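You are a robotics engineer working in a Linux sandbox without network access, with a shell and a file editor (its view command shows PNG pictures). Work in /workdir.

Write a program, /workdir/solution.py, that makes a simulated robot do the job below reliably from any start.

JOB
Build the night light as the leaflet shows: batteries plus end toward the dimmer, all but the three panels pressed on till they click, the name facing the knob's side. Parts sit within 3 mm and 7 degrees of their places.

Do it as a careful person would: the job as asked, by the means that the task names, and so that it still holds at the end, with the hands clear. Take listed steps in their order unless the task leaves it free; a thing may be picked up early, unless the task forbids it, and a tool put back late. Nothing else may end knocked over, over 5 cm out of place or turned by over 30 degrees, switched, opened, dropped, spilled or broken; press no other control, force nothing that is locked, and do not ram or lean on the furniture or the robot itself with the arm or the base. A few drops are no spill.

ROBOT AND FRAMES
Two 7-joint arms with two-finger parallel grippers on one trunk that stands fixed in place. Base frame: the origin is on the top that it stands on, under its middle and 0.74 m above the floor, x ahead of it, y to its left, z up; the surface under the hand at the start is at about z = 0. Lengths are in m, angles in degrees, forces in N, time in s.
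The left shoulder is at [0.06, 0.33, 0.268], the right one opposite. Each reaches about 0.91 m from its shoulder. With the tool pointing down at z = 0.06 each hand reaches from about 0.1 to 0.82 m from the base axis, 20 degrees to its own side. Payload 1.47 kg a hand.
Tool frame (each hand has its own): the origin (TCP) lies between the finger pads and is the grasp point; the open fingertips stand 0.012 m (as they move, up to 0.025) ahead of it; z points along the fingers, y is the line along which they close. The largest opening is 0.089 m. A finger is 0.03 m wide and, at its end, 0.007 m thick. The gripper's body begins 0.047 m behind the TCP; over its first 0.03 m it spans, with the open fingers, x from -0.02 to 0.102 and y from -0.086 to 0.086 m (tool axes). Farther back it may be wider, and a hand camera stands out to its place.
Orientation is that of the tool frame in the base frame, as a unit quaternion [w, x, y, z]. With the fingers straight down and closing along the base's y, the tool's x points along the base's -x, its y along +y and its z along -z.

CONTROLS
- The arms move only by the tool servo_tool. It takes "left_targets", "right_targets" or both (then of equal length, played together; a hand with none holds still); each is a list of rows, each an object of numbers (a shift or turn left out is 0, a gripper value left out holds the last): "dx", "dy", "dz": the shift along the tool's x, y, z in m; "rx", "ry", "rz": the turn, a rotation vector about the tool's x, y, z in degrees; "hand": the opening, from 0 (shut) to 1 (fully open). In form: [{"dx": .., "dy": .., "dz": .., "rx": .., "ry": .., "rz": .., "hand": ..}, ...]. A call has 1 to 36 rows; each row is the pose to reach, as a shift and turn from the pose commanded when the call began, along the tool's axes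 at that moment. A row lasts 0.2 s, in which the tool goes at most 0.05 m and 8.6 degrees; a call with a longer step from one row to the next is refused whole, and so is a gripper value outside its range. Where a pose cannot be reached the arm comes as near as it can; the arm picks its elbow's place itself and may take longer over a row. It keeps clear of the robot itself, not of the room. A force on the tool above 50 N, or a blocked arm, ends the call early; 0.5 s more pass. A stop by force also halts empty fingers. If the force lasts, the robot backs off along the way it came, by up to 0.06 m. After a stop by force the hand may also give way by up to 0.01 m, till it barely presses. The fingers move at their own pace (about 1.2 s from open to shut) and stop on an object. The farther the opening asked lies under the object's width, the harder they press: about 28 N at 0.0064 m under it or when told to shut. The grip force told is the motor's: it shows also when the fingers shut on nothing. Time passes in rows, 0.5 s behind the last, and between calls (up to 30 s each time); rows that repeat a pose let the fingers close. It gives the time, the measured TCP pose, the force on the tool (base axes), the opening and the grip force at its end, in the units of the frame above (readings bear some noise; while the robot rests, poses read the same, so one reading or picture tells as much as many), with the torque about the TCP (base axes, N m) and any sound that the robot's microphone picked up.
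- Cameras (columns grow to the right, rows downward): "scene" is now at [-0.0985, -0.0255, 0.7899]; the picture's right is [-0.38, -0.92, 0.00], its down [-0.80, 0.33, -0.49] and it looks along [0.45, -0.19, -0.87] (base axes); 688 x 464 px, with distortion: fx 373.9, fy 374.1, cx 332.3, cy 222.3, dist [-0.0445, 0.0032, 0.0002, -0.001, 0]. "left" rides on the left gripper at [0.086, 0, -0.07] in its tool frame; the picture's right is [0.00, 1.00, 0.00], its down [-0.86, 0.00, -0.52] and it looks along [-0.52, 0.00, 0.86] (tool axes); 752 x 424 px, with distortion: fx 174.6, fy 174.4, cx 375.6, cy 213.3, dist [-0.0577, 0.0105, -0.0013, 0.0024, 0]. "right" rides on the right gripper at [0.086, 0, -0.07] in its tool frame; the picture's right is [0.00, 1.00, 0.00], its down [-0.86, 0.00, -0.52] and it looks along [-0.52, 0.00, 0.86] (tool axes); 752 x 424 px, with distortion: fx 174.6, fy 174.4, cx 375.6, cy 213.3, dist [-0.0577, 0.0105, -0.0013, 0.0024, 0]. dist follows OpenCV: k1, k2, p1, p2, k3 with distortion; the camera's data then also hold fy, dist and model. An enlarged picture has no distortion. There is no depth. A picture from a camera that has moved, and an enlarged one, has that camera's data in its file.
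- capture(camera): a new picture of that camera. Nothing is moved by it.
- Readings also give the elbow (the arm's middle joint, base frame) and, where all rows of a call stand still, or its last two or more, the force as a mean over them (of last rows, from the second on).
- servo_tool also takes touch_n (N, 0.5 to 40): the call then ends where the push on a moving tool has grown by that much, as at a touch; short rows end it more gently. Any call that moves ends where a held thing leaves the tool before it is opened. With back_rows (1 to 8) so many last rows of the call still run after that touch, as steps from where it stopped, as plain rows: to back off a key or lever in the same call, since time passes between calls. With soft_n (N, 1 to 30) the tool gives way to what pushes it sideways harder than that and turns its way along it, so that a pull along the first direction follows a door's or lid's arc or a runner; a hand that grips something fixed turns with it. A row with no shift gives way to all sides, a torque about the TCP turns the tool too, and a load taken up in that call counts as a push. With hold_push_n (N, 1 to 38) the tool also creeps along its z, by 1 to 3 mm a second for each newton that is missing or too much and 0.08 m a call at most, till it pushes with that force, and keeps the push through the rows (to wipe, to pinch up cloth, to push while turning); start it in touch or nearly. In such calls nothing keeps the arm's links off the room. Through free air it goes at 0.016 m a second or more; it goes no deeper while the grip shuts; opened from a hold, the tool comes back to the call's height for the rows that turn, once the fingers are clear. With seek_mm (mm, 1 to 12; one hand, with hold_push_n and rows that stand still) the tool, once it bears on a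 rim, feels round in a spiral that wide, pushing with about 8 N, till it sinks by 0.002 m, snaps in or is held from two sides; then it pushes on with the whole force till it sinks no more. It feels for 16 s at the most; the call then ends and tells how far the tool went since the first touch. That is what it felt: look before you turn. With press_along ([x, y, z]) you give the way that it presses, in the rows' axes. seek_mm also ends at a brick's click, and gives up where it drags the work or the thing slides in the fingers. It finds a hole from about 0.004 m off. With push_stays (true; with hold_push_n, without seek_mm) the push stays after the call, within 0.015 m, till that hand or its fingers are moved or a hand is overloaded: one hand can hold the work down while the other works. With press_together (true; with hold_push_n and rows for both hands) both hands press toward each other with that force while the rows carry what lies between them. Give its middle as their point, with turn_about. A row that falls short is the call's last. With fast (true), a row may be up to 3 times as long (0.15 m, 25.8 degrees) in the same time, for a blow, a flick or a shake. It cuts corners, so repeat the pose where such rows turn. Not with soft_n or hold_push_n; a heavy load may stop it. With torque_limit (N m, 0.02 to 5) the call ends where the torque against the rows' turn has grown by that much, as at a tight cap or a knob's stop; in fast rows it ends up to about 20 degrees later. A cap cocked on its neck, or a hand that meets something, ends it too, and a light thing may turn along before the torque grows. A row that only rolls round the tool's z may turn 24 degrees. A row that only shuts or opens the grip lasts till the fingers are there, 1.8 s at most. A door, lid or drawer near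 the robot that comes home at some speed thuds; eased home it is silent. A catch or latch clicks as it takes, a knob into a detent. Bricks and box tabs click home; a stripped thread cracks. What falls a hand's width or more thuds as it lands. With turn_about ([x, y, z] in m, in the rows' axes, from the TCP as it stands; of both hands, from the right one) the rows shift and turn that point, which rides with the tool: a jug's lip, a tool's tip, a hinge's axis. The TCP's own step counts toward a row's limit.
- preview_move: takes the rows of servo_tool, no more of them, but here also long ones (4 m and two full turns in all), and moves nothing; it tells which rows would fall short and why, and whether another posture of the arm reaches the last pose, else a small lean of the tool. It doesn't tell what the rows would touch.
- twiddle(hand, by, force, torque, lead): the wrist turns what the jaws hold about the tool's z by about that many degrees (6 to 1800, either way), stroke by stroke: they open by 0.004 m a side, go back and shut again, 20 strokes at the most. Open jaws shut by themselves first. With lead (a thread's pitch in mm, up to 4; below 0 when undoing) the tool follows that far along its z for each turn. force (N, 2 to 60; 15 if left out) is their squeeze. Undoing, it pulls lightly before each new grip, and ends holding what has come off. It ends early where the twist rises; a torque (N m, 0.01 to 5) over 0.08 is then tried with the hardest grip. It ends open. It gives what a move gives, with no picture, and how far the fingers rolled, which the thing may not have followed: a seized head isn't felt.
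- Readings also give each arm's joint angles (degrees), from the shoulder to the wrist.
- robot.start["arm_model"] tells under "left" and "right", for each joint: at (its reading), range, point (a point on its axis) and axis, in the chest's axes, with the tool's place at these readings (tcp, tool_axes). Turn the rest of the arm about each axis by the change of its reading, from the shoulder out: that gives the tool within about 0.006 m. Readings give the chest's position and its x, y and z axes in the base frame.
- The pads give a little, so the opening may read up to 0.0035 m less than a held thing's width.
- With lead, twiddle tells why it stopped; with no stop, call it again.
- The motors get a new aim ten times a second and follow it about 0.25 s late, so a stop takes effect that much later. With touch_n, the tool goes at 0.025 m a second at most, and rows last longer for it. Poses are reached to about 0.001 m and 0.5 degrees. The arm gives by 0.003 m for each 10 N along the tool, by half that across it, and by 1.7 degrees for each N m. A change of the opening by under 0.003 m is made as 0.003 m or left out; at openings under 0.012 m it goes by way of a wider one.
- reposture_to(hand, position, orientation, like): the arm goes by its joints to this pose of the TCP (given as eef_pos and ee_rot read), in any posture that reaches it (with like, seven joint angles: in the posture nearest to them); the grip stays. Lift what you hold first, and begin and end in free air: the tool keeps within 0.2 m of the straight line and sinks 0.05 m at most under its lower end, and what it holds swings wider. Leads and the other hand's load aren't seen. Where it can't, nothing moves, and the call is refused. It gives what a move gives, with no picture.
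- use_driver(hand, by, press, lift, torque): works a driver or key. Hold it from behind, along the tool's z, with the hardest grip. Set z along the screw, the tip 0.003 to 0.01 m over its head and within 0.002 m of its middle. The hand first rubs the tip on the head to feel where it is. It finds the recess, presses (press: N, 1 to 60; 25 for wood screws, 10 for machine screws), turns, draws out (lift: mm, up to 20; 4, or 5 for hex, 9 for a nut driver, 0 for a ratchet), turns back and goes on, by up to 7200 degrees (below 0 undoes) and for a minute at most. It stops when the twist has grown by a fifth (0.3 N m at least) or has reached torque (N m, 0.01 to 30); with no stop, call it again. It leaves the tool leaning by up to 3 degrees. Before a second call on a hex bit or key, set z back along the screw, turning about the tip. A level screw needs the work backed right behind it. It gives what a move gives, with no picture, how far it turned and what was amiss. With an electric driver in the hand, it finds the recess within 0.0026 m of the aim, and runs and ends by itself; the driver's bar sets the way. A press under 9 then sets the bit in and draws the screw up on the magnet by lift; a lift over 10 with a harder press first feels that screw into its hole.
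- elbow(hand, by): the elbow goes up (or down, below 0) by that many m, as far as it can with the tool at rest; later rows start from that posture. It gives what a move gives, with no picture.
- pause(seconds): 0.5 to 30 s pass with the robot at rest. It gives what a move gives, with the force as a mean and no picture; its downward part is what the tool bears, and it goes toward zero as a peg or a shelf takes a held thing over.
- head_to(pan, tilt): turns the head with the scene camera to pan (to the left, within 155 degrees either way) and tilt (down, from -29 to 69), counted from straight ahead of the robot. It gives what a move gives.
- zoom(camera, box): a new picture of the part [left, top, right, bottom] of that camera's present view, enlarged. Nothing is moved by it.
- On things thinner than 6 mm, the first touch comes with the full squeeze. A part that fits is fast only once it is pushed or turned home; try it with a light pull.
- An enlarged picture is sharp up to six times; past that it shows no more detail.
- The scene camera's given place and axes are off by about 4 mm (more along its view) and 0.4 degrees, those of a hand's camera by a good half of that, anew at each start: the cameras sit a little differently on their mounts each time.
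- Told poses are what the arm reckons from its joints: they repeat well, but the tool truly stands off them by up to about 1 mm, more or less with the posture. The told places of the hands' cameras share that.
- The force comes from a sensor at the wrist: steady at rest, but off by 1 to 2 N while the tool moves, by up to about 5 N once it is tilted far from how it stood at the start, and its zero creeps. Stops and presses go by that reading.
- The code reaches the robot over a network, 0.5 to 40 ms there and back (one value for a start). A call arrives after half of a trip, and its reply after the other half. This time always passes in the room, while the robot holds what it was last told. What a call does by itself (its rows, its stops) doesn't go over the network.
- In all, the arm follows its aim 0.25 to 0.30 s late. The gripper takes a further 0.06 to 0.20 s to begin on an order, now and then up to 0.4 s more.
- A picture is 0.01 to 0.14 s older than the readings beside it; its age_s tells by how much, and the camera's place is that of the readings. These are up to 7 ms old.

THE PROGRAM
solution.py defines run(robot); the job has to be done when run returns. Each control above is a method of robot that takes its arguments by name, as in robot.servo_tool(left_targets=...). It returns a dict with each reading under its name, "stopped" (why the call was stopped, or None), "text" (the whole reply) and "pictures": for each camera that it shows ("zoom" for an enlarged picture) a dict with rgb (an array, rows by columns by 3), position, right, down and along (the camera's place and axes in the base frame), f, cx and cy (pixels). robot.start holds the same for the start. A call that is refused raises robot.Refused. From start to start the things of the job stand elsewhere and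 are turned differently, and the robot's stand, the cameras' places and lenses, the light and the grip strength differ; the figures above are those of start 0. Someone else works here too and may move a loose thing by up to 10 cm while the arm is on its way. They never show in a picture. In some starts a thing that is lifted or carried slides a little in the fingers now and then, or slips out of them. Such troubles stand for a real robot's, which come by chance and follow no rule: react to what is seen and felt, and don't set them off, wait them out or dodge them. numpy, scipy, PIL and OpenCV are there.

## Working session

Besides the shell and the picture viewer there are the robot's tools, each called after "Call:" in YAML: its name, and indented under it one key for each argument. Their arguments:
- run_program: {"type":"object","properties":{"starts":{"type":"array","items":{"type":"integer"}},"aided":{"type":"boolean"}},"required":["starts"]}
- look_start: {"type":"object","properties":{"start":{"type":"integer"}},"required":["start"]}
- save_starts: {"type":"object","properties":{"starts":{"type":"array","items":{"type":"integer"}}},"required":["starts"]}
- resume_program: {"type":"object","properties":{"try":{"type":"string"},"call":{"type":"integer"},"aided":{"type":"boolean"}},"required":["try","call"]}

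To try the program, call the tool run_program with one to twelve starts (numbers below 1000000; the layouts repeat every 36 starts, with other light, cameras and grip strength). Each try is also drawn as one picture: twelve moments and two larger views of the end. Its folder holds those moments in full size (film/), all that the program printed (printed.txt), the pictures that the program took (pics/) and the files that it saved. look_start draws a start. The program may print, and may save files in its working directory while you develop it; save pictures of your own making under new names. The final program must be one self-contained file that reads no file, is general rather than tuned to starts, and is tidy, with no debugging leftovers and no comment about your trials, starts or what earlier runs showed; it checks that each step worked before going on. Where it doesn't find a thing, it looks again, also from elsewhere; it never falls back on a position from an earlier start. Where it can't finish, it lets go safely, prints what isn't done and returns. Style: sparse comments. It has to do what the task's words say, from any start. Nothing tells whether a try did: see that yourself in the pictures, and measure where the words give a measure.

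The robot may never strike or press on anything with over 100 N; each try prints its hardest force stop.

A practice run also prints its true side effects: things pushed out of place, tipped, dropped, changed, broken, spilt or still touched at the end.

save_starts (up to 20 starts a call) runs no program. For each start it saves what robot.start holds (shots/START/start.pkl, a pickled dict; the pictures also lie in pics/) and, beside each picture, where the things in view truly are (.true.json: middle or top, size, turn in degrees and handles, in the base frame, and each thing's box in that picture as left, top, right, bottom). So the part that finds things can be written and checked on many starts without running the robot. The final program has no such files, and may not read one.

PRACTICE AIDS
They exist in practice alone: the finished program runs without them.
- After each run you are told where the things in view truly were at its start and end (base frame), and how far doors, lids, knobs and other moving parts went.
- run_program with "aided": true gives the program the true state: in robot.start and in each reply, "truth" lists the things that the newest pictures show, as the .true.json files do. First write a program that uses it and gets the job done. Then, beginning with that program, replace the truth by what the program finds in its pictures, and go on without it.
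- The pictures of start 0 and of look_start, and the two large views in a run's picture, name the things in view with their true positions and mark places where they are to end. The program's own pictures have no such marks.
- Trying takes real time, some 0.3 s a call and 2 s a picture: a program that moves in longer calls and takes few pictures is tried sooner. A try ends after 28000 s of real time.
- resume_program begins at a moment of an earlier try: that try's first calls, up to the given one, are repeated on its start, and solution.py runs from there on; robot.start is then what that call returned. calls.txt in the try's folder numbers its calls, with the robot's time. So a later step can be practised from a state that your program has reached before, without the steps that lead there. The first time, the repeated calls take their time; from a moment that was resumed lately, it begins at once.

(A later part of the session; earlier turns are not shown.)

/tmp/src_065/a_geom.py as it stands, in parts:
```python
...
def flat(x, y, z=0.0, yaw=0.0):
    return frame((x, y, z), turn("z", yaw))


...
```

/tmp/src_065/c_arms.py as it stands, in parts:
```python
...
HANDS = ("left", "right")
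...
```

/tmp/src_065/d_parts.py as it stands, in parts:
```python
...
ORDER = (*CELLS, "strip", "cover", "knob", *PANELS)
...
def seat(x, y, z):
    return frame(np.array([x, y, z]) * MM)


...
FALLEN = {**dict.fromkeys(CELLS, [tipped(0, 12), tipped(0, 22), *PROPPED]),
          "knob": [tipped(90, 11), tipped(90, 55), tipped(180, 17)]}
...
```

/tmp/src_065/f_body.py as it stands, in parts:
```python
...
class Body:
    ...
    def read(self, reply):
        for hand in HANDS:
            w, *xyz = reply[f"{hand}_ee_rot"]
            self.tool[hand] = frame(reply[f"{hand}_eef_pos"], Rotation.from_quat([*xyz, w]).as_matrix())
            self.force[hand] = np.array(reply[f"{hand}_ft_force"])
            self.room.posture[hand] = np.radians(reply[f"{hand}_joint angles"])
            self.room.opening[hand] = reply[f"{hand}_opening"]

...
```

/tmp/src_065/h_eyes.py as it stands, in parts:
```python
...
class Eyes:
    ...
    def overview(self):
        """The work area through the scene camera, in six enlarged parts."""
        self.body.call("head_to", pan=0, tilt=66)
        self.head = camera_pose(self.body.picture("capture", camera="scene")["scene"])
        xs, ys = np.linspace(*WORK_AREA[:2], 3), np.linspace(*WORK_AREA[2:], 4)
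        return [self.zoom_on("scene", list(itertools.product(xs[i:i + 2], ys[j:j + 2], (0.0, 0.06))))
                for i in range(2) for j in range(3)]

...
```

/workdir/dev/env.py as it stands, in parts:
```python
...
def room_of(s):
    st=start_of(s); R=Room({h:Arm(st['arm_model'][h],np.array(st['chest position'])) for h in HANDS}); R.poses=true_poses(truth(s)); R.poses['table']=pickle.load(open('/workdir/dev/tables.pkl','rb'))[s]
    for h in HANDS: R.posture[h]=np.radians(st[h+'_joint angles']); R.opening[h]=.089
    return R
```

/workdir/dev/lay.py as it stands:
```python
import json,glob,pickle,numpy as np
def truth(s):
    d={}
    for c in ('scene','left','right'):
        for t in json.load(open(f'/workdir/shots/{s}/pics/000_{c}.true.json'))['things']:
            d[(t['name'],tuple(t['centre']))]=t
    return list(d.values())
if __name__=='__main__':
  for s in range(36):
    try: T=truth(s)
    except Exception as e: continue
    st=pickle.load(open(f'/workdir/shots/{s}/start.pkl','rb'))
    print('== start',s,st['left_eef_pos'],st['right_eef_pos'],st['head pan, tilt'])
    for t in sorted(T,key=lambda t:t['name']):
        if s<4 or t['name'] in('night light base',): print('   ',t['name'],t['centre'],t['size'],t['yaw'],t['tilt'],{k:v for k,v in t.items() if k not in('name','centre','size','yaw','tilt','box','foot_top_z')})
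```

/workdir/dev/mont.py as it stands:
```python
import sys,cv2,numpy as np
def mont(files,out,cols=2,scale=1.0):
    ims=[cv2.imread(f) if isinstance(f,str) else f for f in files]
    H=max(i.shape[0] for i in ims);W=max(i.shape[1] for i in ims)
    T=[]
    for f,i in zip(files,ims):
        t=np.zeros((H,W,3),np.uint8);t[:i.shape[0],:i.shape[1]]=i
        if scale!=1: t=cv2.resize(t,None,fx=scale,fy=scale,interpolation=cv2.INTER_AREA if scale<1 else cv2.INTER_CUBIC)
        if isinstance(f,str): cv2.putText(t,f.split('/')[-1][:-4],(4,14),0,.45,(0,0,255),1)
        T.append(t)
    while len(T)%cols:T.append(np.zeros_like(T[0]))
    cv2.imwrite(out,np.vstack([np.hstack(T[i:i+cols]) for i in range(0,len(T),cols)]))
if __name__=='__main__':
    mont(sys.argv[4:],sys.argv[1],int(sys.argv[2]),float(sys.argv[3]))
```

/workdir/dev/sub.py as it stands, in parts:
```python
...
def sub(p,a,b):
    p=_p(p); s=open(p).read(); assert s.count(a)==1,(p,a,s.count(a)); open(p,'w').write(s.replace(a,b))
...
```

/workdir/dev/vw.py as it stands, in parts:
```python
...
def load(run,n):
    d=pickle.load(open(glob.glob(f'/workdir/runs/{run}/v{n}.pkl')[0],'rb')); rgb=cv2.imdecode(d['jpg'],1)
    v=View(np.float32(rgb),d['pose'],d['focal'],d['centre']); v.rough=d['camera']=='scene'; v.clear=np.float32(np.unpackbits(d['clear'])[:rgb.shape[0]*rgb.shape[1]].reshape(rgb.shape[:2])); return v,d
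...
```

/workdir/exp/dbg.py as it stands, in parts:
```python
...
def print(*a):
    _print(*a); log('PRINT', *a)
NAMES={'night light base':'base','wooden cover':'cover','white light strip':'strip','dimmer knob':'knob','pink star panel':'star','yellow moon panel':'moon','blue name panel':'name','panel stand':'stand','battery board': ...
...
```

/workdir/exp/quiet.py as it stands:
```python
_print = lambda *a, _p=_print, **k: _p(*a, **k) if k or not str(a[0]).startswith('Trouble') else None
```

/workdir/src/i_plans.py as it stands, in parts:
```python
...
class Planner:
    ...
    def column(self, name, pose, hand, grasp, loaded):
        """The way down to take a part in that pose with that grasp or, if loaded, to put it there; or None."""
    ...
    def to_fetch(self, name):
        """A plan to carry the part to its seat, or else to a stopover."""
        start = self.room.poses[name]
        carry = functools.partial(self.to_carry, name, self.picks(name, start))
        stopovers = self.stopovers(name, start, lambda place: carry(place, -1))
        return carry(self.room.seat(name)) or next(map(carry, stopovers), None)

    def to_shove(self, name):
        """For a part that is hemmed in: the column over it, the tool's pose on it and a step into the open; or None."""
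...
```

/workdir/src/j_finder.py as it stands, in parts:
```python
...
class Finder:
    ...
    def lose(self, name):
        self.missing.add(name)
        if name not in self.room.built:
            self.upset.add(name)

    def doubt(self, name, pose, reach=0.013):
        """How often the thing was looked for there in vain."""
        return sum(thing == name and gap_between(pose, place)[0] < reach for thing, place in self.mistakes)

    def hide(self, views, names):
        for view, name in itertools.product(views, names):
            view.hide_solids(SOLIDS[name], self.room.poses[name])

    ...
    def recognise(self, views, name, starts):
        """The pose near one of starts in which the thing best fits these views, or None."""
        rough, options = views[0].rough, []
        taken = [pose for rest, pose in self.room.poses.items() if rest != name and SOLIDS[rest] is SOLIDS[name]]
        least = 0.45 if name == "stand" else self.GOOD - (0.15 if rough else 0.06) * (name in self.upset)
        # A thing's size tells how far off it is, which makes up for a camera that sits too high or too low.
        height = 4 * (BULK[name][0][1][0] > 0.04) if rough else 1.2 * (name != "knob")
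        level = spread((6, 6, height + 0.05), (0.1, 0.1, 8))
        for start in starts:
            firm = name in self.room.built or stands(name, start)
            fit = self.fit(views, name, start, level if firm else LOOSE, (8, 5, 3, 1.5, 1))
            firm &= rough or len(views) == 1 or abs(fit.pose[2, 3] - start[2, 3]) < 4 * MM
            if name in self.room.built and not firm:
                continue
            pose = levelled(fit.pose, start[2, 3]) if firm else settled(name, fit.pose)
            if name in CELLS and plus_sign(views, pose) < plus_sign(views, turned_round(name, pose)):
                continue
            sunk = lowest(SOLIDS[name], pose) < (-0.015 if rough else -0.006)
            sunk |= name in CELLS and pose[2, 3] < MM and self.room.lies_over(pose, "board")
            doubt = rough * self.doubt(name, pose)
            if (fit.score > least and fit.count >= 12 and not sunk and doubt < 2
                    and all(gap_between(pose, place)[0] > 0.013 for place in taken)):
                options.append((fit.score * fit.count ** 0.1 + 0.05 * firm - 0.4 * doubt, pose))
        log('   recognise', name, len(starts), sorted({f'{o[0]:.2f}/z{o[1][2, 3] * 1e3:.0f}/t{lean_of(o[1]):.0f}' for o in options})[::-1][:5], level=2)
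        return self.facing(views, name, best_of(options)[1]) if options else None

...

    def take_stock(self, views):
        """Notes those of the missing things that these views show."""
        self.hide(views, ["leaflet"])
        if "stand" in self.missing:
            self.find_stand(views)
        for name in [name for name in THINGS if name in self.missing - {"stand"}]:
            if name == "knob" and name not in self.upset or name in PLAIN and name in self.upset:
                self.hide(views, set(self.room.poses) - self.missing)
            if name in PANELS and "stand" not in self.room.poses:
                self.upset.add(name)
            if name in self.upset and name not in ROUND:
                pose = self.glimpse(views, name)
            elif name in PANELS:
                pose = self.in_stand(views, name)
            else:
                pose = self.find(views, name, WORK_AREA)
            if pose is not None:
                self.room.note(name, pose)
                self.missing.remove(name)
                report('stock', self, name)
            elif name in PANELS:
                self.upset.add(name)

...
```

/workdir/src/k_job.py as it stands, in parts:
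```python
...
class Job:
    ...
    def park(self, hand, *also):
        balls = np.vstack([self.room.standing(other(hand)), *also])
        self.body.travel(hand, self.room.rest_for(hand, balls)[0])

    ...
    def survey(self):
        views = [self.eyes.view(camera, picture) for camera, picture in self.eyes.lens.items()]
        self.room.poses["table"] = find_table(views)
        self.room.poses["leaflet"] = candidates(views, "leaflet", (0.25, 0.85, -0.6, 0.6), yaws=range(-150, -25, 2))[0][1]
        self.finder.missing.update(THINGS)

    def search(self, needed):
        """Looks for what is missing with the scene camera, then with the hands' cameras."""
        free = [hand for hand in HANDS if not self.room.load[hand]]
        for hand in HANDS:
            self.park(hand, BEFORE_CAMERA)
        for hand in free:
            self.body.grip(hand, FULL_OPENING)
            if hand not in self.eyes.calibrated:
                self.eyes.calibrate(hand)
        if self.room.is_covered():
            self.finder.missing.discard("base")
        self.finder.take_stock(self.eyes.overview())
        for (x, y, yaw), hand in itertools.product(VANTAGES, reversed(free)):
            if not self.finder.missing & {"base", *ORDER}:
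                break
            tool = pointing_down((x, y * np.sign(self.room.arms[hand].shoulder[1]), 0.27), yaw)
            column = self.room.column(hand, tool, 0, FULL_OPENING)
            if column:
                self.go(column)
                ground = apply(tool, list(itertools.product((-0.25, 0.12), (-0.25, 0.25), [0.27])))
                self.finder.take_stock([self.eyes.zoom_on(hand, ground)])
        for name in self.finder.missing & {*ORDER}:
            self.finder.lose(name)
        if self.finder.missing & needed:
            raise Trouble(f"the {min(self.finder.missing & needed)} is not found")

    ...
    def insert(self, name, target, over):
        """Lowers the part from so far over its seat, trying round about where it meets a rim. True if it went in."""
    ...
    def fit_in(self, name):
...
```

```bash
cd /workdir && cat dev/env.py; cat dev/t_shove.py; cat exp/mode_resume.py; sed -n 1,200p runs/071_start22/calls.txt | sed -n 150,200p | cut -c1-120
```

```text
import sys,glob,pickle,time,json; sys.path.insert(0,'/workdir/dev')
for _f in sorted(glob.glob('/workdir/src/*.py')): exec(compile(open(_f).read(),_f,'exec'))
from lay import truth
from mont import mont
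np.set_printoptions(precision=2,suppress=True,linewidth=170)
NAMES={'night light base':'base','wooden cover':'cover','white light strip':'strip','dimmer knob':'knob','pink star panel':'star','yellow moon panel':'moon','blue name panel':'name','panel stand':'stand','battery board':'board','leaflet':'leaflet'}
def true_poses(T):
    P={}; cells=list(CELLS)
    for t in T:
        n=cells.pop(0) if t['name']=='battery' else NAMES.get(t['name'])
        if n: P[n]=flat(*t['centre'][:2],0.006 if n in CELLS else 0.005 if n in PANELS else 0,t['yaw'])
    return P
def start_of(s): return pickle.load(open(f'/workdir/shots/{s}/start.pkl','rb'))
def room_of(s):
    st=start_of(s); R=Room({h:Arm(st['arm_model'][h],np.array(st['chest position'])) for h in HANDS}); R.poses=true_poses(truth(s)); R.poses['table']=pickle.load(open('/workdir/dev/tables.pkl','rb'))[s]
    for h in HANDS: R.posture[h]=np.radians(st[h+'_joint angles']); R.opening[h]=.089
    return R
from t_fallen import *
def c545():
    R=room_of(545); poses,post=pickle.load(open('/workdir/dev/st545.pkl','rb')) if 0 else (None,None)
def get(k):
    if k!=545: return case(k)
    st=start_of(545); R=Room({h:Arm(st['arm_model'][h],np.array(st['chest position'])) for h in HANDS})
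    R.poses,R.posture=pickle.load(open('/workdir/dev/st545.pkl','rb')); R.opening=dict.fromkeys(HANDS,.089)
    R.built+=list(ORDER[:5]); R.done+=list(ORDER[:5]); return R,'star'
def px(p): p=np.atleast_2d(p); return np.int32(np.c_[200-(p[:,1]-C[1])*1000,170-(p[:,0]-C[0])*1000])
def sim(k):
    global C
    R,name=get(k); PL=Planner(R); track=[R.poses[name]]; pen={}; ok=False; t=time.time()
    for i in range(8):
        if PL.to_fetch(name): ok=True; break
        way=PL.to_shove(name)
        if not way: break
        step=way[2]; pose=R.poses[name]
        move=step if step.shape==(4,4) else frame(step)
        for u in np.linspace(0,1,8):
            mid=frame(middle_of(name,pose)); at=mid@twist(u*untwist(inv(mid)@move@mid))@inv(mid)@pose
            pts=apply(at,outline_pts(name))
            for n in ('stand','base','board','leaflet'):
                if n in R.poses:
                    b=[(R.poses[n]@pl,np.r_[h[:2],1] if n!='leaflet' else h) for pl,h in BULK[n][:1]]
                    g=-box_gaps(pts[None],0.,b)[0]
                    if g>pen.get(n,0.002): pen[n]=g
        R.poses[name]=move@pose; track.append(R.poses[name])
    im=np.full((340,400,3),255,np.uint8); C=middle_of(name,track[0])
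    for n,P in R.poses.items():
        if n in ('table',name): continue
        pl,h=BULK[n][-1 if n=='leaflet' else 0]; cv2.polylines(im,[px(apply(P@pl,np.array([(-1,-1,0),(1,-1,0),(1,1,0),(-1,1,0)])*h))],True,(0,0,0),1)
    for i,P in enumerate(track):
        for p in px(apply(P,outline_pts(name))): cv2.circle(im,tuple(p),1,(0,0,255) if i==0 else (0,160,0) if i==len(track)-1 else (255,150,150),-1)
    txt=f"{k} {'ok' if ok else 'FAIL'} n{len(track)-1} "+' '.join(f'{n}{g*1e3:.0f}' for n,g in pen.items())
    cv2.putText(im,txt,(4,16),0,.55,(200,0,0),1); cv2.rectangle(im,(0,0),(399,339),(128,128,128))
    return im,txt+f' {time.time()-t:.0f}s'
if __name__=='__main__':
    with mp.Pool(2) as p: out=p.map(sim,eval(sys.argv[1]),1)
    print('; '.join(o[1] for o in out)); mont([o[0] for o in out],'/workdir/pics/m.png',5,0.8)


# debug: resumed in the middle of try START with the parts BUILT in place
START, BUILT = 545, (*CELLS, 'strip', 'cover', 'knob')
def truth_now(robot):
    T = {}
    for cam in ('left', 'right', 'scene'):
        T.update({NAMES.get(t['name']): t for t in robot.capture(camera=cam).get('truth', [])})
    return T
def show(T): _print({n: (T[n]['centre'], T[n]['yaw'], T[n].get('tilt')) for n in ('cover', 'stand', *PANELS) if n in T})
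def run(robot):
    now = robot.start; robot.start = pickle.load(open(f'/workdir/shots/{START}/start.pkl', 'rb'))
    job = Job(robot); job.survey(); job.body.read(now); room = job.room
    T = truth_now(robot); show(T)
    room.poses['base'] = flat(*T['cover']['centre'][:2], 0, T['cover']['yaw'])
    for n in BUILT: room.poses[n] = room.seat(n)
    room.built += list(BUILT); room.done += list(BUILT); job.finder.missing -= {'base', *BUILT}
    job.finder.upset.add('star'); job.survey = lambda: None
    job.search({'star'})
    if ONLY_LOOK: job.examine('star'); pickle.dump((room.poses, room.posture), open('/workdir/dev/st545.pkl', 'wb')); return
    job.build()
    for hand in HANDS: job.park(hand)
    show(truth_now(robot)); _print([n for n in ORDER if not job.is_finished(n)])
ONLY_LOOK = False
150 189.7 s servo_tool
151 190.7 s pause
152 190.7 s zoom
153 194.7 s servo_tool
154 199.2 s servo_tool
155 200.2 s pause
156 200.2 s zoom
157 201.6 s servo_tool
158 202.5 s servo_tool
159 203.2 s servo_tool
160 204.6 s servo_tool
161 205.7 s servo_tool
162 206.7 s servo_tool
163 207.6 s servo_tool
164 208.6 s pause
165 210.0 s servo_tool
166 212.0 s pause
167 213.2 s servo_tool
168 215.6 s reposture_to
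169 217.6 s reposture_to
170 219.4 s reposture_to
171 221.3 s reposture_to
172 223.3 s servo_tool
173 224.3 s pause
174 224.3 s zoom
175 225.8 s reposture_to
176 228.2 s reposture_to
177 230.5 s reposture_to
178 232.9 s reposture_to
179 233.9 s pause
180 233.9 s zoom
181 236.0 s reposture_to
182 237.9 s reposture_to
183 238.9 s pause
184 238.9 s zoom
185 242.0 s reposture_to
186 244.0 s reposture_to
187 245.0 s pause
188 245.0 s zoom
189 247.3 s reposture_to
190 249.6 s reposture_to
191 251.8 s reposture_to
192 252.8 s pause
193 252.8 s zoom
194 254.8 s reposture_to
195 256.6 s reposture_to
196 257.6 s pause
197 257.6 s zoom
198 264.0 s pause
199 266.1 s reposture_to
200 267.3 s reposture_to
```

View /workdir/runs/071_start22/film.png

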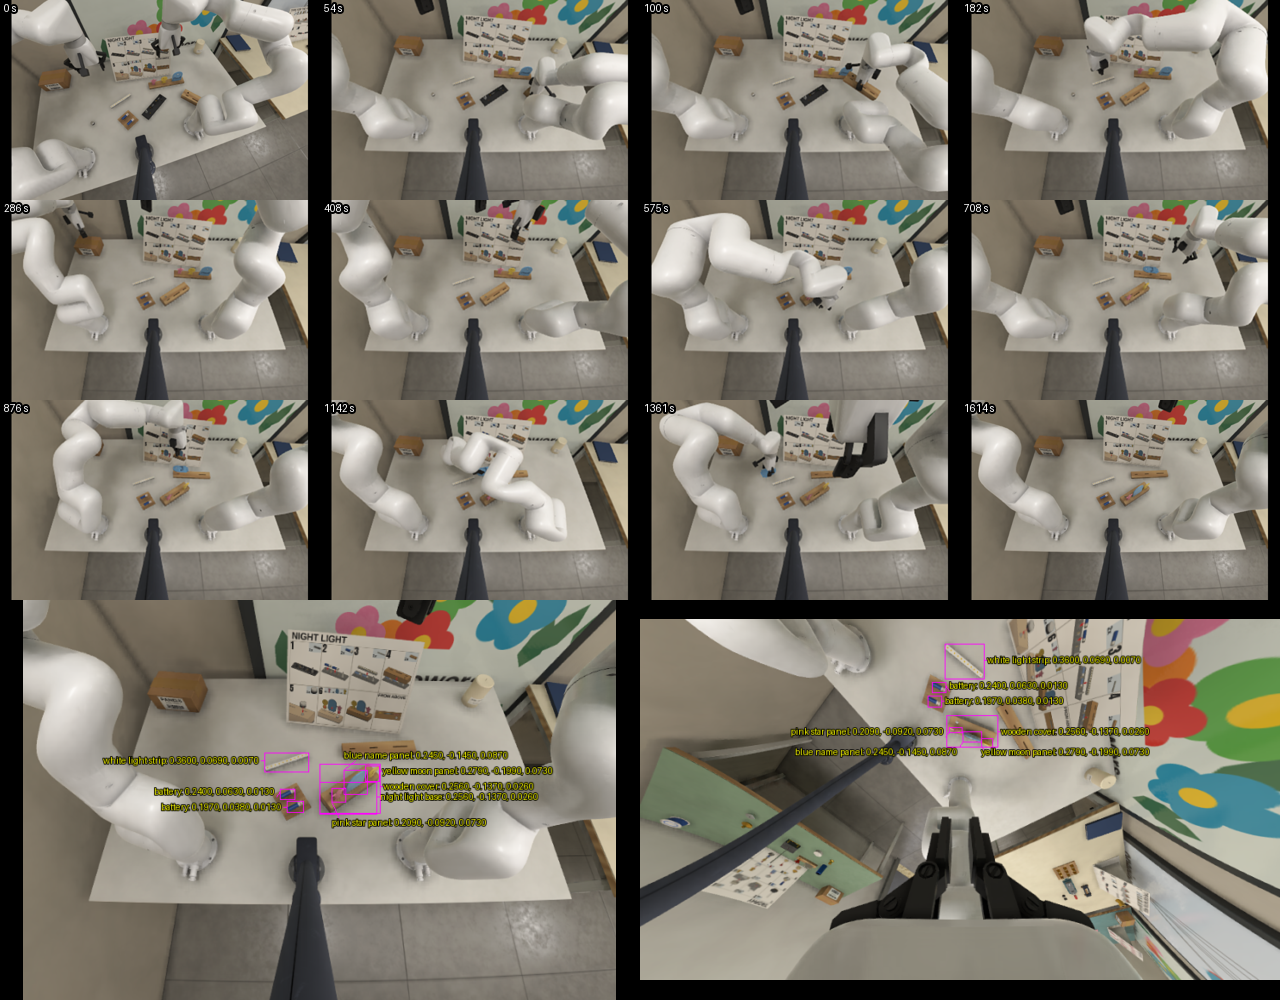

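```bash
cd /workdir/dev && cat > /tmp/k22.py <<'E'
from env import *
for pos in [(0.105,0.428),(0.13,0.45),(0.06,0.47),(0.0,0.48),(0.15,0.38)]:
  for yaw in (0,70,157,250):
    R=room_of(22); R.built+=list(ORDER[:4]); R.done+=list(ORDER[:4])
    for n in ORDER[:4]: R.poses[n]=R.seat(n)
    R.poses['knob']=flat(*pos,0,yaw)@FALLEN['knob'][0]
    PL=Planner(R); t=time.time()
    p=PL.to_fetch('knob'); s=None if p else PL.to_shove('knob')
    print(pos,yaw,p and (p.column.hand,round(p.merit*1e3)), s and (s[0].hand,s[2]), round(time.time()-t))
E
OMP_NUM_THREADS=1 PYTHONPATH=.:$PYTHONPATH timeout 500 python3 /tmp/k22.py
```

```text
(0.105, 0.428) 0 ('left', -18) None 1
(0.105, 0.428) 70 ('left', -23) None 1
(0.105, 0.428) 157 ('left', -10) None 1
(0.105, 0.428) 250 None None 2
(0.13, 0.45) 0 ('left', -13) None 1
(0.13, 0.45) 70 ('left', -7) None 1
(0.13, 0.45) 157 ('left', -10) None 0
(0.13, 0.45) 250 ('left', -12) None 0
(0.06, 0.47) 0 ('left', -18) None 1
(0.06, 0.47) 70 ('left', -27) None 0
(0.06, 0.47) 157 ('left', -13) None 1
(0.06, 0.47) 250 ('left', -7) None 1
(0.0, 0.48) 0 None ('left', array([-0.  , -0.02,  0.  ])) 0
(0.0, 0.48) 70 ('left', -12) None 1
(0.0, 0.48) 157 None ('left', array([-0.  , -0.02,  0.  ])) 0
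(0.0, 0.48) 250 ('left', -7) None 1
(0.15, 0.38) 0 None None 2
(0.15, 0.38) 70 ('left', -12) None 1
(0.15, 0.38) 157 ('left', -10) None 1
(0.15, 0.38) 250 None None 2
```

```bash
cd /workdir && cp -r src /tmp/src_e25 && cat > /tmp/e26.py <<'E'
import sys; sys.path.insert(0,'dev')
from sub import *
sub('j_', '''    def hide(self, views, names):''', '''    def elusive(self):
        """The things that the hands' cameras look for first, as they do after every second mistake."""
        counts = Counter(name for name, _ in self.mistakes)
        return {name for name in self.missing if counts[name] and counts[name] % 2 == 0}

    def hide(self, views, names):''')
sub('j_', 'def take_stock(self, views):', 'def take_stock(self, views, but=()):')
sub('j_', 'self.missing - {"stand"}]:', 'self.missing - {"stand", *but}]:')
sub('j_', 'doubt = rough * self.doubt(name, pose)', 'doubt = (name in self.missing) * self.doubt(name, pose)')
sub('k_', '''        self.finder.take_stock(self.eyes.overview())
''', '''        overview, elusive = self.eyes.overview(), self.finder.elusive()
        self.finder.take_stock(overview, but=elusive)
''')
sub('k_', '''        for name in self.finder.missing & {*ORDER}:
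            self.finder.lose(name)''', '''        if elusive & self.finder.missing:
            self.finder.take_stock(overview)
        for name in self.finder.missing & {*ORDER}:
            self.finder.lose(name)''')
E
python3 /tmp/e26.py; grep -n "import" src/a_geom.py; grep -n "stock\|recognise\|doubt" exp/dbg.py | head
```

```text
2:import contextlib
3:import copy
4:import functools
5:import itertools
6:from collections import namedtuple
8:import cv2
9:import numpy as np
10:from scipy.sparse.csgraph import shortest_path
11:from scipy.spatial.distance import cdist
12:from scipy.spatial.transform import Rotation
48:    log(line, level=1 if T or tag == 'stock' else 2)
```

```bash
cd /workdir && sed -i 's/from collections import namedtuple/from collections import Counter, namedtuple/' src/a_geom.py && cat > exp/mode_resume22.py <<'E'


ORDER = ("cover", "knob")
def truth_now(robot):
    T = {}
    for cam in ('left', 'right', 'scene'):
        T.update({NAMES.get(t['name']): t for t in robot.capture(camera=cam).get('truth', [])})
    return T
def run(robot):
    now = robot.start; robot.start = pickle.load(open('/workdir/shots/22/start.pkl', 'rb'))
    job = Job(robot); job.survey(); job.body.read(now); room = job.room
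    room.poses['base'] = flat(0.256, -0.137, 0, 124.9)
    room.poses['cover'] = room.seat('cover')
    room.built += ['cover']; room.done += ['cover']; job.finder.missing -= {'base', 'cover'}
    job.finder.upset.add('knob'); job.survey = lambda: None
    for _ in range(2):
        if job.fit_in('knob'): break
    for hand in HANDS: job.park(hand)
    _print(room.done)
E
python3 dev/build.py exp/dbg.py exp/quiet.py exp/mode_resume22.py; sed -n 160,170p runs/071_start22/calls.txt; ls runs/071_start22 | grep -v pkl
```

```text
160 204.6 s servo_tool
161 205.7 s servo_tool
162 206.7 s servo_tool
163 207.6 s servo_tool
164 208.6 s pause
165 210.0 s servo_tool
166 212.0 s pause
167 213.2 s servo_tool
168 215.6 s reposture_to
169 217.6 s reposture_to
170 219.4 s reposture_to
calls.txt
film
film.png
log.txt
pics
printed.txt
solution.py
```

Call:
resume_program:
  try: "071_start22"
  call: 167
  aided: true

```text
start 22: the program ran to its end; ended at 692 s after 305 calls; force stops 0; side effects: none; picture: runs/072_start22/film.png
truly, at the start (base frame, m): night light base middle [0.257, -0.136, 0.026], turned 125.0 degrees; yellow moon panel middle [0.411, -0.255, 0.046], turned -95.0 degrees; blue name panel middle [0.403, -0.349, 0.06], turned -95.0 degrees; pink star panel middle [0.417, -0.18, 0.046], turned -95.0 degrees; battery middle [0.197, 0.038, 0.013], turned -60.0 degrees; battery middle [0.24, 0.063, 0.013], turned -60.0 degrees; white light strip middle [0.36, 0.069, 0.007], turned -68.0 degrees; wooden cover middle [0.213, -0.415, 0.018], turned 39.0 degrees; dimmer knob middle [0.258, 0.266, 0.009], turned -65.0 degrees; panel stand middle [0.409, -0.274, 0.009], turned -95.0 degrees; leaflet middle [0.599, -0.142, 0.133],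 turned -97.0 degrees; battery board middle [0.217, 0.05, 0.005], turned -60.0 degrees
truly, at the end (base frame, m): night light base middle [0.256, -0.137, 0.026], turned 125.0 degrees; yellow moon panel middle [0.411, -0.255, 0.046], turned -95.0 degrees; blue name panel middle [0.403, -0.349, 0.06], turned -95.0 degrees; pink star panel middle [0.417, -0.18, 0.046], turned -95.0 degrees; battery middle [0.197, 0.038, 0.013], turned -60.0 degrees; battery middle [0.24, 0.063, 0.013], turned -60.0 degrees; white light strip middle [0.36, 0.069, 0.007], turned -68.0 degrees; wooden cover middle [0.256, -0.137, 0.026], turned 125.0 degrees; dimmer knob middle [0.226, -0.075, 0.053], turned 17.0 degrees
['cover', 'knob']
```

```bash
cd /workdir && grep -E "stock knob|made knob|Trouble|plan" runs/072_start22/log.txt | cut -c1-130; for f in runs/0[5-7]*_start*/log.txt; do awk -v f=$f '/plan (star|moon|name) (left|right)/{p=$0} /rests at/{r=$0; n++} /plan /{n=0} /STOPPED.*left the tool/{ if (p ~ / (35|45|55|70|90)$/ && last ~ /./) print f, "|", p, "| presses", n, "|", last} {last=$0}' $f; done | cut -c1-220
```

```text
[17/9]   stock knob [ 381.2 -157.    24.8] -95.1 err [558.3 319.9   8.8] 107.9 tilt 90
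[32/12] PRINT Trouble: the knob is not where it seemed to be.
[46/19]   stock knob [ 480.6 -240.6   12.8] -94.5 err [637.  419.4  -2.3] 108.5 tilt 90
[67/22] PRINT Trouble: the knob is not where it seemed to be.
[91/31]   stock knob [106.7 433.9  10.5] -21.1 err [-0.5 -2.4 -0.5] -178.1 tilt 90
[92/31] PRINT Trouble: the left arm took another posture.
[109/34]   made knob [109.3 435.3  10.5] -27.0 err [ 0.5 -0.  -0.5] 176.0 tilt 90
[109/34] plan knob left -12.2 [ 0.   17.71 -9.91] 55
[157/36] plan knob right -7.2 [-0.   16.91 28.49] 45
[200/41] PRINT Trouble: stopped in row 1 (right hand): the held thing left the tool; the commanded pose is now the measured one.
[214/44]   made knob [ 247.6 -165.6   10.3] -54.7 err [ 69.  -24.4 -44.9] -104.7 tilt 0
[225/47]   made knob [220.8 -99.4  44. ] -2.9 err [-0.2  0.6 -0.5] -52.9 tilt 0
[235/50]   made knob [220.9 -99.3  44. ] 8.1 err [-0.   0.7 -0.5] -41.9 tilt 0
[235/50] plan knob right 9.5 [ 0.    0.   29.08] 0
runs/068_start545/log.txt | [252/32] plan star right -20.0 [ -0.   -25.22  38.76] 70 | presses 0 | [264/34]    grip 0.0264
runs/070_start13/log.txt | [301/39] plan star right 18.0 [  0.   -25.22  38.76] 70 | presses 0 | [312/41]   near star [235.9 200.5   2. ] 120.2 err [-0.7  1.1  0. ] -179.8 tilt 90
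runs/071_start14/log.txt | [450/55] plan moon right -4.3 [  0.   -24.37  60.15] 55 | presses 7 | [543/60]      down [ 0.2 -0.9 12.7] [ 0.1  0.3 -0.1] 2
runs/071_start22/log.txt | [774/127] plan name right -2.9 [  0.   -20.13  80.11] 45 | presses 0 | [790/129]    grip 0.0717
runs/071_start22/log.txt | [912/151] plan name right -13.2 [-0.   20.13 57.11] 45 | presses 0 | [934/154] HEARD thud, thud
runs/071_start7/log.txt | [351/39] plan star right -3.2 [  0.   -24.86  50.84] 45 | presses 0 | [370/41] HEARD thud
```

```bash
cd /workdir && python3 dev/final.py && cp solution.py /tmp/final_073.py && cp -r src /tmp/src_073 && wc -l solution.py && grep -n -E "log\(|report\(|DBG|pickle|open\(|truth" solution.py | head
```

```text
unused top ['run']
unused methods []
unused attrs set()
2459 lines; longest [127, 127, 127, 127, 128, 128, 129, 129] over 130: 0
2459 solution.py
258:        light = np.log(self.smooth.sum(2) + 60)
1241:        light = cv2.GaussianBlur(np.log(view.sample(pixels, view.smooth).sum(-1) + 60), (0, 0), 1.0)
```

Call:
run_program:
  starts: [546,547,548,549,550,551,552,553,554,555,556,557]

```text
start 546: the program ran to its end; ended at 620 s after 544 calls; force stops 0; side effects: none; picture: runs/073_start546/film.png
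truly, at the start (base frame, m): night light base middle [0.393, -0.121, 0.026], turned -82.0 degrees; yellow moon panel middle [0.406, -0.432, 0.046], turned -80.0 degrees; blue name panel middle [0.423, -0.526, 0.06], turned -80.0 degrees; pink star panel middle [0.394, -0.358, 0.046], turned -80.0 degrees; battery middle [0.242, -0.079, 0.013], turned -98.0 degrees; battery middle [0.292, -0.086, 0.013], turned -98.0 degrees; white light strip middle [0.276, -0.232, 0.007], turned 67.0 degrees; wooden cover middle [0.217, -0.429, 0.018], turned 104.0 degrees; dimmer knob middle [0.29, 0.074, 0.009], turned 152.0 degrees; panel stand middle [0.41, -0.452, 0.009], turned -80.0 degrees; leaflet middle [0.596, -0.106, 0.133], turned -90.0 degrees; battery board middle [0.266, -0.082, 0.005], turned -98.0 degrees
truly, at the end (base frame, m): night light base middle [0.393, -0.121, 0.026], turned -82.0 degrees; yellow moon panel middle [0.396, -0.056, 0.073], turned -82.0 degrees; blue name panel middle [0.406, -0.119, 0.087], turned -81.0 degrees; pink star panel middle [0.414, -0.182, 0.073], turned -82.0 degrees; battery middle [0.382, -0.125, 0.024], turned -82.0 degrees; battery middle [0.373, -0.063, 0.024], turned -82.0 degrees; white light strip middle [0.405, -0.119, 0.024], turned 98.0 degrees; wooden cover middle [0.393, -0.121, 0.026], turned -82.0 degrees; dimmer knob middle [0.392, -0.19, 0.053], turned 126.0 degrees
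The night light is built.

start 547: the program ran to its end; ended at 648 s after 586 calls; force stops 0; side effects: none; picture: runs/073_start547/film.png
truly, at the start (base frame, m): night light base middle [0.229, -0.222, 0.026], turned -69.0 degrees; yellow moon panel middle [0.351, -0.316, 0.046], turned -93.0 degrees; blue name panel middle [0.347, -0.411, 0.06], turned -93.0 degrees; pink star panel middle [0.354, -0.241, 0.046], turned -93.0 degrees; battery middle [0.122, 0.029, 0.013], turned -91.0 degrees; battery middle [0.172, 0.028, 0.013], turned -91.0 degrees; white light strip middle [0.32, 0.061, 0.007], turned -67.0 degrees; wooden cover middle [0.196, -0.462, 0.018], turned -53.0 degrees; dimmer knob middle [0.307, -0.071, 0.009], turned -97.0 degrees; leaflet middle [0.509, -0.263, 0.133], turned -91.0 degrees; panel stand middle [0.35, -0.336, 0.009], turned -93.0 degrees; battery board middle [0.146, 0.029, 0.005], turned -91.0 degrees; pillar candle middle [0.6, -0.75, 0.055], turned -83.0 degrees
truly, at the end (base frame, m): night light base middle [0.229, -0.224, 0.026], turned -68.0 degrees; yellow moon panel middle [0.217, -0.159, 0.073], turned -68.0 degrees; blue name panel middle [0.241, -0.218, 0.087], turned -68.0 degrees; pink star panel middle [0.265, -0.278, 0.073], turned -69.0 degrees; white light strip middle [0.241, -0.219, 0.024], turned -68.0 degrees; wooden cover middle [0.229, -0.224, 0.026], turned -68.0 degrees; dimmer knob middle [0.244, -0.291, 0.053], turned -132.0 degrees
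The night light is built.

start 548: the program ran to its end; ended at 626 s after 557 calls; force stops 0; side effects: none; picture: runs/073_start548/film.png
truly, at the start (base frame, m): night light base middle [0.369, -0.09, 0.026], turned 11.0 degrees; yellow moon panel middle [0.428, -0.327, 0.046], turned -90.0 degrees; blue name panel middle [0.428, -0.422, 0.06], turned -90.0 degrees; pink star panel middle [0.429, -0.252, 0.046], turned -90.0 degrees; battery middle [0.153, 0.082, 0.013], turned -89.0 degrees; battery middle [0.203, 0.083, 0.013], turned -89.0 degrees; white light strip middle [0.382, 0.062, 0.007], turned 139.0 degrees; wooden cover middle [0.13, -0.143, 0.018], turned -44.0 degrees; dimmer knob middle [0.292, 0.199, 0.009], turned 26.0 degrees; leaflet middle [0.626, -0.107, 0.133], turned -95.0 degrees; panel stand middle [0.428, -0.347, 0.009], turned -90.0 degrees; battery board middle [0.177, 0.082, 0.005], turned -89.0 degrees
truly, at the end (base frame, m): night light base middle [0.367, -0.091, 0.026], turned 11.0 degrees; yellow moon panel middle [0.302, -0.091, 0.073], turned 11.0 degrees; blue name panel middle [0.364, -0.078, 0.087], turned 11.0 degrees; pink star panel middle [0.427, -0.065, 0.073], turned 11.0 degrees; battery middle [0.31, -0.113, 0.025], turned 11.0 degrees; battery middle [0.371, -0.101, 0.024], turned 12.0 degrees; white light strip middle [0.364, -0.078, 0.024], turned -169.0 degrees; wooden cover middle [0.367, -0.091, 0.026], turned 11.0 degrees; dimmer knob middle [0.436, -0.088, 0.053], turned -2.0 degrees
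The night light is built.

start 549: the program ran to its end; ended at 639 s after 571 calls; force stops 0; side effects: none; picture: runs/073_start549/film.png
truly, at the start (base frame, m): night light base middle [0.253, -0.063, 0.026], turned 12.0 degrees; yellow moon panel middle [0.346, -0.349, 0.046], turned -98.0 degrees; blue name panel middle [0.333, -0.443, 0.06], turned -98.0 degrees; pink star panel middle [0.356, -0.275, 0.046], turned -98.0 degrees; battery middle [0.148, 0.063, 0.013], turned -98.0 degrees; battery middle [0.198, 0.056, 0.013], turned -98.0 degrees; white light strip middle [0.171, 0.233, 0.007], turned -134.0 degrees; wooden cover middle [0.209, -0.246, 0.018], turned 79.0 degrees; dimmer knob middle [0.413, 0.037, 0.009], turned 10.0 degrees; leaflet middle [0.554, -0.061, 0.133], turned -89.0 degrees; panel stand middle [0.343, -0.369, 0.009], turned -98.0 degrees; battery board middle [0.172, 0.06, 0.005], turned -98.0 degrees
truly, at the end (base frame, m): night light base middle [0.25, -0.064, 0.026], turned 12.0 degrees; yellow moon panel middle [0.184, -0.064, 0.073], turned 12.0 degrees; blue name panel middle [0.248, -0.051, 0.087], turned 12.0 degrees; pink star panel middle [0.31, -0.038, 0.073], turned 12.0 degrees; battery middle [0.254, -0.075, 0.024], turned 12.0 degrees; battery middle [0.193, -0.087, 0.024], turned 12.0 degrees; white light strip middle [0.247, -0.051, 0.024], turned -168.0 degrees; wooden cover middle [0.25, -0.064, 0.026], turned 12.0 degrees; dimmer knob middle [0.319, -0.061, 0.053], turned 21.0 degrees
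Trouble: the cover is not seen well from near.
Trouble: the cover lies differently.
The night light is built.

start 550: the program ran to its end; ended at 973 s after 892 calls; force stops 0; side effects: none; picture: runs/073_start550/film.png
truly, at the start (base frame, m): night light base middle [0.204, -0.263, 0.026], turned -102.0 degrees; yellow moon panel middle [0.346, -0.493, 0.046], turned -95.0 degrees; blue name panel middle [0.338, -0.587, 0.06], turned -95.0 degrees; pink star panel middle [0.353, -0.418, 0.046], turned -95.0 degrees; battery middle [0.252, -0.095, 0.013], turned -72.0 degrees; battery middle [0.3, -0.079, 0.013], turned -72.0 degrees; white light strip middle [0.368, -0.263, 0.007], turned 99.0 degrees; wooden cover middle [0.16, -0.487, 0.018], turned -41.0 degrees; dimmer knob middle [0.276, 0.01, 0.009], turned 57.0 degrees; panel stand middle [0.345, -0.513, 0.009], turned -95.0 degrees; battery board middle [0.275, -0.088, 0.005], turned -72.0 degrees; leaflet middle [0.609, -0.299, 0.133], turned -98.0 degrees
truly, at the end (base frame, m): night light base middle [0.204, -0.263, 0.026], turned -102.0 degrees; yellow moon panel middle [0.23, -0.203, 0.073], turned -101.0 degrees; blue name panel middle [0.217, -0.265, 0.087], turned -101.0 degrees; pink star panel middle [0.204, -0.328, 0.073], turned -101.0 degrees; battery middle [0.205, -0.202, 0.024], turned -102.0 degrees; battery middle [0.193, -0.263, 0.024], turned -102.0 degrees; white light strip middle [0.217, -0.266, 0.024], turned 79.0 degrees; wooden cover middle [0.204, -0.263, 0.026], turned -101.0 degrees; dimmer knob middle [0.18, -0.328, 0.053], turned 110.0 degrees
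Trouble: the star has not gone in.
The night light is built.

start 551: the program ran to its end; ended at 791 s after 652 calls; force stops 0; side effects: none; picture: runs/073_start551/film.png
truly, at the start (base frame, m): night light base middle [0.305, -0.246, 0.026], turned -85.0 degrees; yellow moon panel middle [0.406, -0.34, 0.046], turned -97.0 degrees; blue name panel middle [0.394, -0.434, 0.06], turned -97.0 degrees; pink star panel middle [0.415, -0.265, 0.046], turned -97.0 degrees; battery middle [0.313, -0.046, 0.013], turned -79.0 degrees; battery middle [0.362, -0.037, 0.013], turned -79.0 degrees; white light strip middle [0.474, -0.1, 0.007], turned -94.0 degrees; wooden cover middle [0.205, -0.457, 0.018], turned -49.0 degrees; dimmer knob middle [0.208, -0.171, 0.009], turned 37.0 degrees; leaflet middle [0.642, -0.14, 0.133], turned -90.0 degrees; battery board middle [0.336, -0.042, 0.005], turned -79.0 degrees; panel stand middle [0.403, -0.36, 0.009], turned -97.0 degrees
truly, at the end (base frame, m): night light base middle [0.305, -0.246, 0.026], turned -85.0 degrees; yellow moon panel middle [0.313, -0.181, 0.073], turned 95.0 degrees; blue name panel middle [0.318, -0.245, 0.087], turned -85.0 degrees; pink star panel middle [0.323, -0.309, 0.073], turned -85.0 degrees; battery middle [0.29, -0.187, 0.025], turned -85.0 degrees; battery middle [0.295, -0.249, 0.024], turned -85.0 degrees; white light strip middle [0.318, -0.245, 0.024], turned 95.0 degrees; wooden cover middle [0.305, -0.246, 0.026], turned -85.0 degrees; dimmer knob middle [0.3, -0.315, 0.053], turned 104.0 degrees
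Trouble: stopped in row 5 (right hand): the held thing left the tool; the commanded pose is now the measured one.
Trouble: stopped in row 5 (right hand): the held thing left the tool; the commanded pose is now the measured one.
Trouble: stopped in row 4 (right hand): the held thing left the tool; the commanded pose is now the measured one.
The night light is built.

start 552: the program ran to its end; ended at 712 s after 618 calls; force stops 0; side effects: none; picture: runs/073_start552/film.png
truly, at the start (base frame, m): night light base middle [0.124, -0.172, 0.026], turned -88.0 degrees; yellow moon panel middle [0.311, -0.351, 0.046], turned -109.0 degrees; blue name panel middle [0.28, -0.441, 0.06], turned -109.0 degrees; pink star panel middle [0.336, -0.281, 0.046], turned -109.0 degrees; battery middle [0.226, 0.019, 0.013], turned -91.0 degrees; battery middle [0.276, 0.018, 0.013], turned -91.0 degrees; white light strip middle [0.431, 0.153, 0.007], turned 72.0 degrees; wooden cover middle [0.303, -0.143, 0.018], turned -169.0 degrees; dimmer knob middle [0.148, 0.145, 0.009], turned 163.0 degrees; leaflet middle [0.591, -0.218, 0.133], turned -90.0 degrees; battery board middle [0.25, 0.018, 0.005], turned -91.0 degrees; panel stand middle [0.305, -0.37, 0.009], turned -109.0 degrees
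truly, at the end (base frame, m): night light base middle [0.133, -0.156, 0.026], turned -89.0 degrees; yellow moon panel middle [0.145, -0.092, 0.073], turned -89.0 degrees; blue name panel middle [0.145, -0.156, 0.087], turned -89.0 degrees; pink star panel middle [0.146, -0.22, 0.073], turned -89.0 degrees; battery middle [0.122, -0.158, 0.024], turned -89.0 degrees; battery middle [0.12, -0.096, 0.025], turned -89.0 degrees; white light strip middle [0.146, -0.156, 0.024], turned 91.0 degrees; wooden cover middle [0.133, -0.156, 0.026], turned -89.0 degrees; dimmer knob middle [0.123, -0.224, 0.053], turned -175.0 degrees
Trouble: the strip is not seen well from near.
Trouble: the strip lies differently.
The night light is built.

start 553: the program ran to its end; ended at 641 s after 552 calls; force stops 0; side effects: none; picture: runs/073_start553/film.png
truly, at the start (base frame, m): night light base middle [0.237, -0.179, 0.026], turned 143.0 degrees; yellow moon panel middle [0.416, -0.13, 0.046], turned -55.0 degrees; blue name panel middle [0.47, -0.208, 0.06], turned -55.0 degrees; pink star panel middle [0.374, -0.068, 0.046], turned -55.0 degrees; battery middle [0.138, -0.033, 0.013], turned -52.0 degrees; battery middle [0.177, -0.002, 0.013], turned -52.0 degrees; white light strip middle [0.277, 0.029, 0.007], turned 110.0 degrees; wooden cover middle [0.347, -0.389, 0.018], turned -82.0 degrees; dimmer knob middle [0.134, -0.248, 0.009], turned -125.0 degrees; leaflet middle [0.575, 0.032, 0.133], turned -47.0 degrees; panel stand middle [0.427, -0.146, 0.009], turned -55.0 degrees; battery board middle [0.156, -0.018, 0.005], turned -52.0 degrees
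truly, at the end (base frame, m): night light base middle [0.237, -0.181, 0.026], turned 143.0 degrees; yellow moon panel middle [0.28, -0.229, 0.073], turned 143.0 degrees; blue name panel middle [0.23, -0.191, 0.087], turned 143.0 degrees; pink star panel middle [0.179, -0.153, 0.073], turned 143.0 degrees; battery middle [0.242, -0.171, 0.024], turned 144.0 degrees; battery middle [0.292, -0.208, 0.025], turned 143.0 degrees; white light strip middle [0.23, -0.191, 0.024], turned -37.0 degrees; wooden cover middle [0.237, -0.181, 0.026], turned 143.0 degrees; dimmer knob middle [0.19, -0.131, 0.053], turned 171.0 degrees
The night light is built.

start 554: the program ran to its end; ended at 678 s after 588 calls; force stops 0; side effects: none; picture: runs/073_start554/film.png
truly, at the start (base frame, m): night light base middle [0.314, -0.037, 0.026], turned -4.0 degrees; yellow moon panel middle [0.341, -0.204, 0.046], turned -81.0 degrees; blue name panel middle [0.356, -0.298, 0.06], turned -81.0 degrees; pink star panel middle [0.33, -0.13, 0.046], turned -81.0 degrees; battery middle [0.083, 0.165, 0.013], turned -74.0 degrees; battery middle [0.131, 0.179, 0.013], turned -74.0 degrees; white light strip middle [0.226, 0.338, 0.007], turned -72.0 degrees; wooden cover middle [0.079, -0.124, 0.018], turned 14.0 degrees; dimmer knob middle [0.339, 0.154, 0.009], turned -143.0 degrees; leaflet middle [0.539, 0.034, 0.133], turned -93.0 degrees; panel stand middle [0.344, -0.224, 0.009], turned -81.0 degrees; battery board middle [0.106, 0.171, 0.005], turned -74.0 degrees
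truly, at the end (base frame, m): night light base middle [0.313, -0.038, 0.026], turned -4.0 degrees; yellow moon panel middle [0.251, -0.02, 0.073], turned -4.0 degrees; blue name panel middle [0.314, -0.025, 0.087], turned -4.0 degrees; pink star panel middle [0.377, -0.029, 0.073], turned -4.0 degrees; battery middle [0.253, -0.045, 0.024], turned -4.0 degrees; white light strip middle [0.314, -0.025, 0.024], turned -4.0 degrees; wooden cover middle [0.313, -0.038, 0.026], turned -4.0 degrees; dimmer knob middle [0.38, -0.053, 0.053], turned -113.0 degrees
The night light is built.

start 555: the program ran to its end; ended at 658 s after 564 calls; force stops 0; side effects: none; picture: runs/073_start555/film.png
truly, at the start (base frame, m): night light base middle [0.329, -0.105, 0.026], turned 179.0 degrees; yellow moon panel middle [0.421, -0.421, 0.046], turned -93.0 degrees; blue name panel middle [0.417, -0.515, 0.06], turned -93.0 degrees; pink star panel middle [0.425, -0.346, 0.046], turned -93.0 degrees; battery middle [0.209, 0.031, 0.013], turned -108.0 degrees; battery middle [0.257, 0.015, 0.013], turned -108.0 degrees; white light strip middle [0.214, 0.197, 0.007], turned -74.0 degrees; wooden cover middle [0.206, -0.266, 0.018], turned -49.0 degrees; dimmer knob middle [0.344, 0.143, 0.009], turned 1.0 degrees; leaflet middle [0.6, -0.113, 0.133], turned -96.0 degrees; battery board middle [0.232, 0.023, 0.005], turned -108.0 degrees; panel stand middle [0.42, -0.441, 0.009], turned -93.0 degrees; stock carton middle [0.65, 0.39, 0.04], turned -97.0 degrees
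truly, at the end (base frame, m): night light base middle [0.328, -0.105, 0.026], turned 179.0 degrees; yellow moon panel middle [0.392, -0.12, 0.073], turned 180.0 degrees; blue name panel middle [0.328, -0.119, 0.087], turned 179.0 degrees; pink star panel middle [0.264, -0.117, 0.073], turned 179.0 degrees; battery middle [0.327, -0.094, 0.024], turned 179.0 degrees; wooden cover middle [0.328, -0.105, 0.026], turned 179.0 degrees; dimmer knob middle [0.261, -0.093, 0.053], turned -32.0 degrees
The night light is built.

start 556: the program ran to its end; ended at 647 s after 570 calls; force stops 0; side effects: none; picture: runs/073_start556/film.png
truly, at the start (base frame, m): night light base middle [0.201, -0.081, 0.026], turned 20.0 degrees; yellow moon panel middle [0.368, -0.271, 0.046], turned -91.0 degrees; blue name panel middle [0.366, -0.366, 0.06], turned -91.0 degrees; pink star panel middle [0.37, -0.196, 0.046], turned -91.0 degrees; battery middle [0.143, 0.08, 0.013], turned -58.0 degrees; battery middle [0.186, 0.107, 0.013], turned -58.0 degrees; white light strip middle [0.348, 0.104, 0.007], turned 124.0 degrees; wooden cover middle [0.195, -0.268, 0.018], turned 117.0 degrees; dimmer knob middle [0.201, 0.226, 0.009], turned -139.0 degrees; leaflet middle [0.546, -0.162, 0.133], turned -80.0 degrees; panel stand middle [0.367, -0.291, 0.009], turned -91.0 degrees; battery board middle [0.164, 0.093, 0.005], turned -58.0 degrees
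truly, at the end (base frame, m): night light base middle [0.2, -0.082, 0.026], turned 20.0 degrees; yellow moon panel middle [0.135, -0.091, 0.073], turned 20.0 degrees; blue name panel middle [0.195, -0.07, 0.087], turned 19.0 degrees; pink star panel middle [0.256, -0.048, 0.073], turned 20.0 degrees; white light strip middle [0.195, -0.07, 0.024], turned 20.0 degrees; wooden cover middle [0.2, -0.082, 0.026], turned 20.0 degrees; dimmer knob middle [0.267, -0.069, 0.053], turned -152.0 degrees
The night light is built.

start 557: the program ran to its end; ended at 654 s after 564 calls; force stops 0; side effects: none; picture: runs/073_start557/film.png
truly, at the start (base frame, m): night light base middle [0.241, -0.162, 0.026], turned 139.0 degrees; yellow moon panel middle [0.485, -0.298, 0.046], turned -33.0 degrees; blue name panel middle [0.565, -0.349, 0.06], turned -33.0 degrees; pink star panel middle [0.422, -0.257, 0.046], turned -33.0 degrees; battery middle [0.173, 0.024, 0.013], turned -59.0 degrees; battery middle [0.216, 0.05, 0.013], turned -59.0 degrees; white light strip middle [0.342, -0.094, 0.007], turned -40.0 degrees; wooden cover middle [0.208, -0.395, 0.018], turned 23.0 degrees; dimmer knob middle [0.111, 0.103, 0.009], turned 178.0 degrees; leaflet middle [0.425, 0.099, 0.133], turned -53.0 degrees; panel stand middle [0.502, -0.309, 0.009], turned -33.0 degrees; pillar candle middle [0.919, -0.283, 0.055], turned -38.0 degrees; battery board middle [0.193, 0.036, 0.005], turned -59.0 degrees
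truly, at the end (base frame, m): night light base middle [0.241, -0.163, 0.026], turned 139.0 degrees; yellow moon panel middle [0.281, -0.215, 0.073], turned 139.0 degrees; blue name panel middle [0.232, -0.173, 0.087], turned -41.0 degrees; pink star panel middle [0.184, -0.132, 0.073], turned 139.0 degrees; battery middle [0.247, -0.154, 0.024], turned 140.0 degrees; white light strip middle [0.233, -0.173, 0.024], turned -41.0 degrees; wooden cover middle [0.241, -0.163, 0.026], turned 139.0 degrees; dimmer knob middle [0.197, -0.111, 0.053], turned 39.0 degrees
The night light is built.
```

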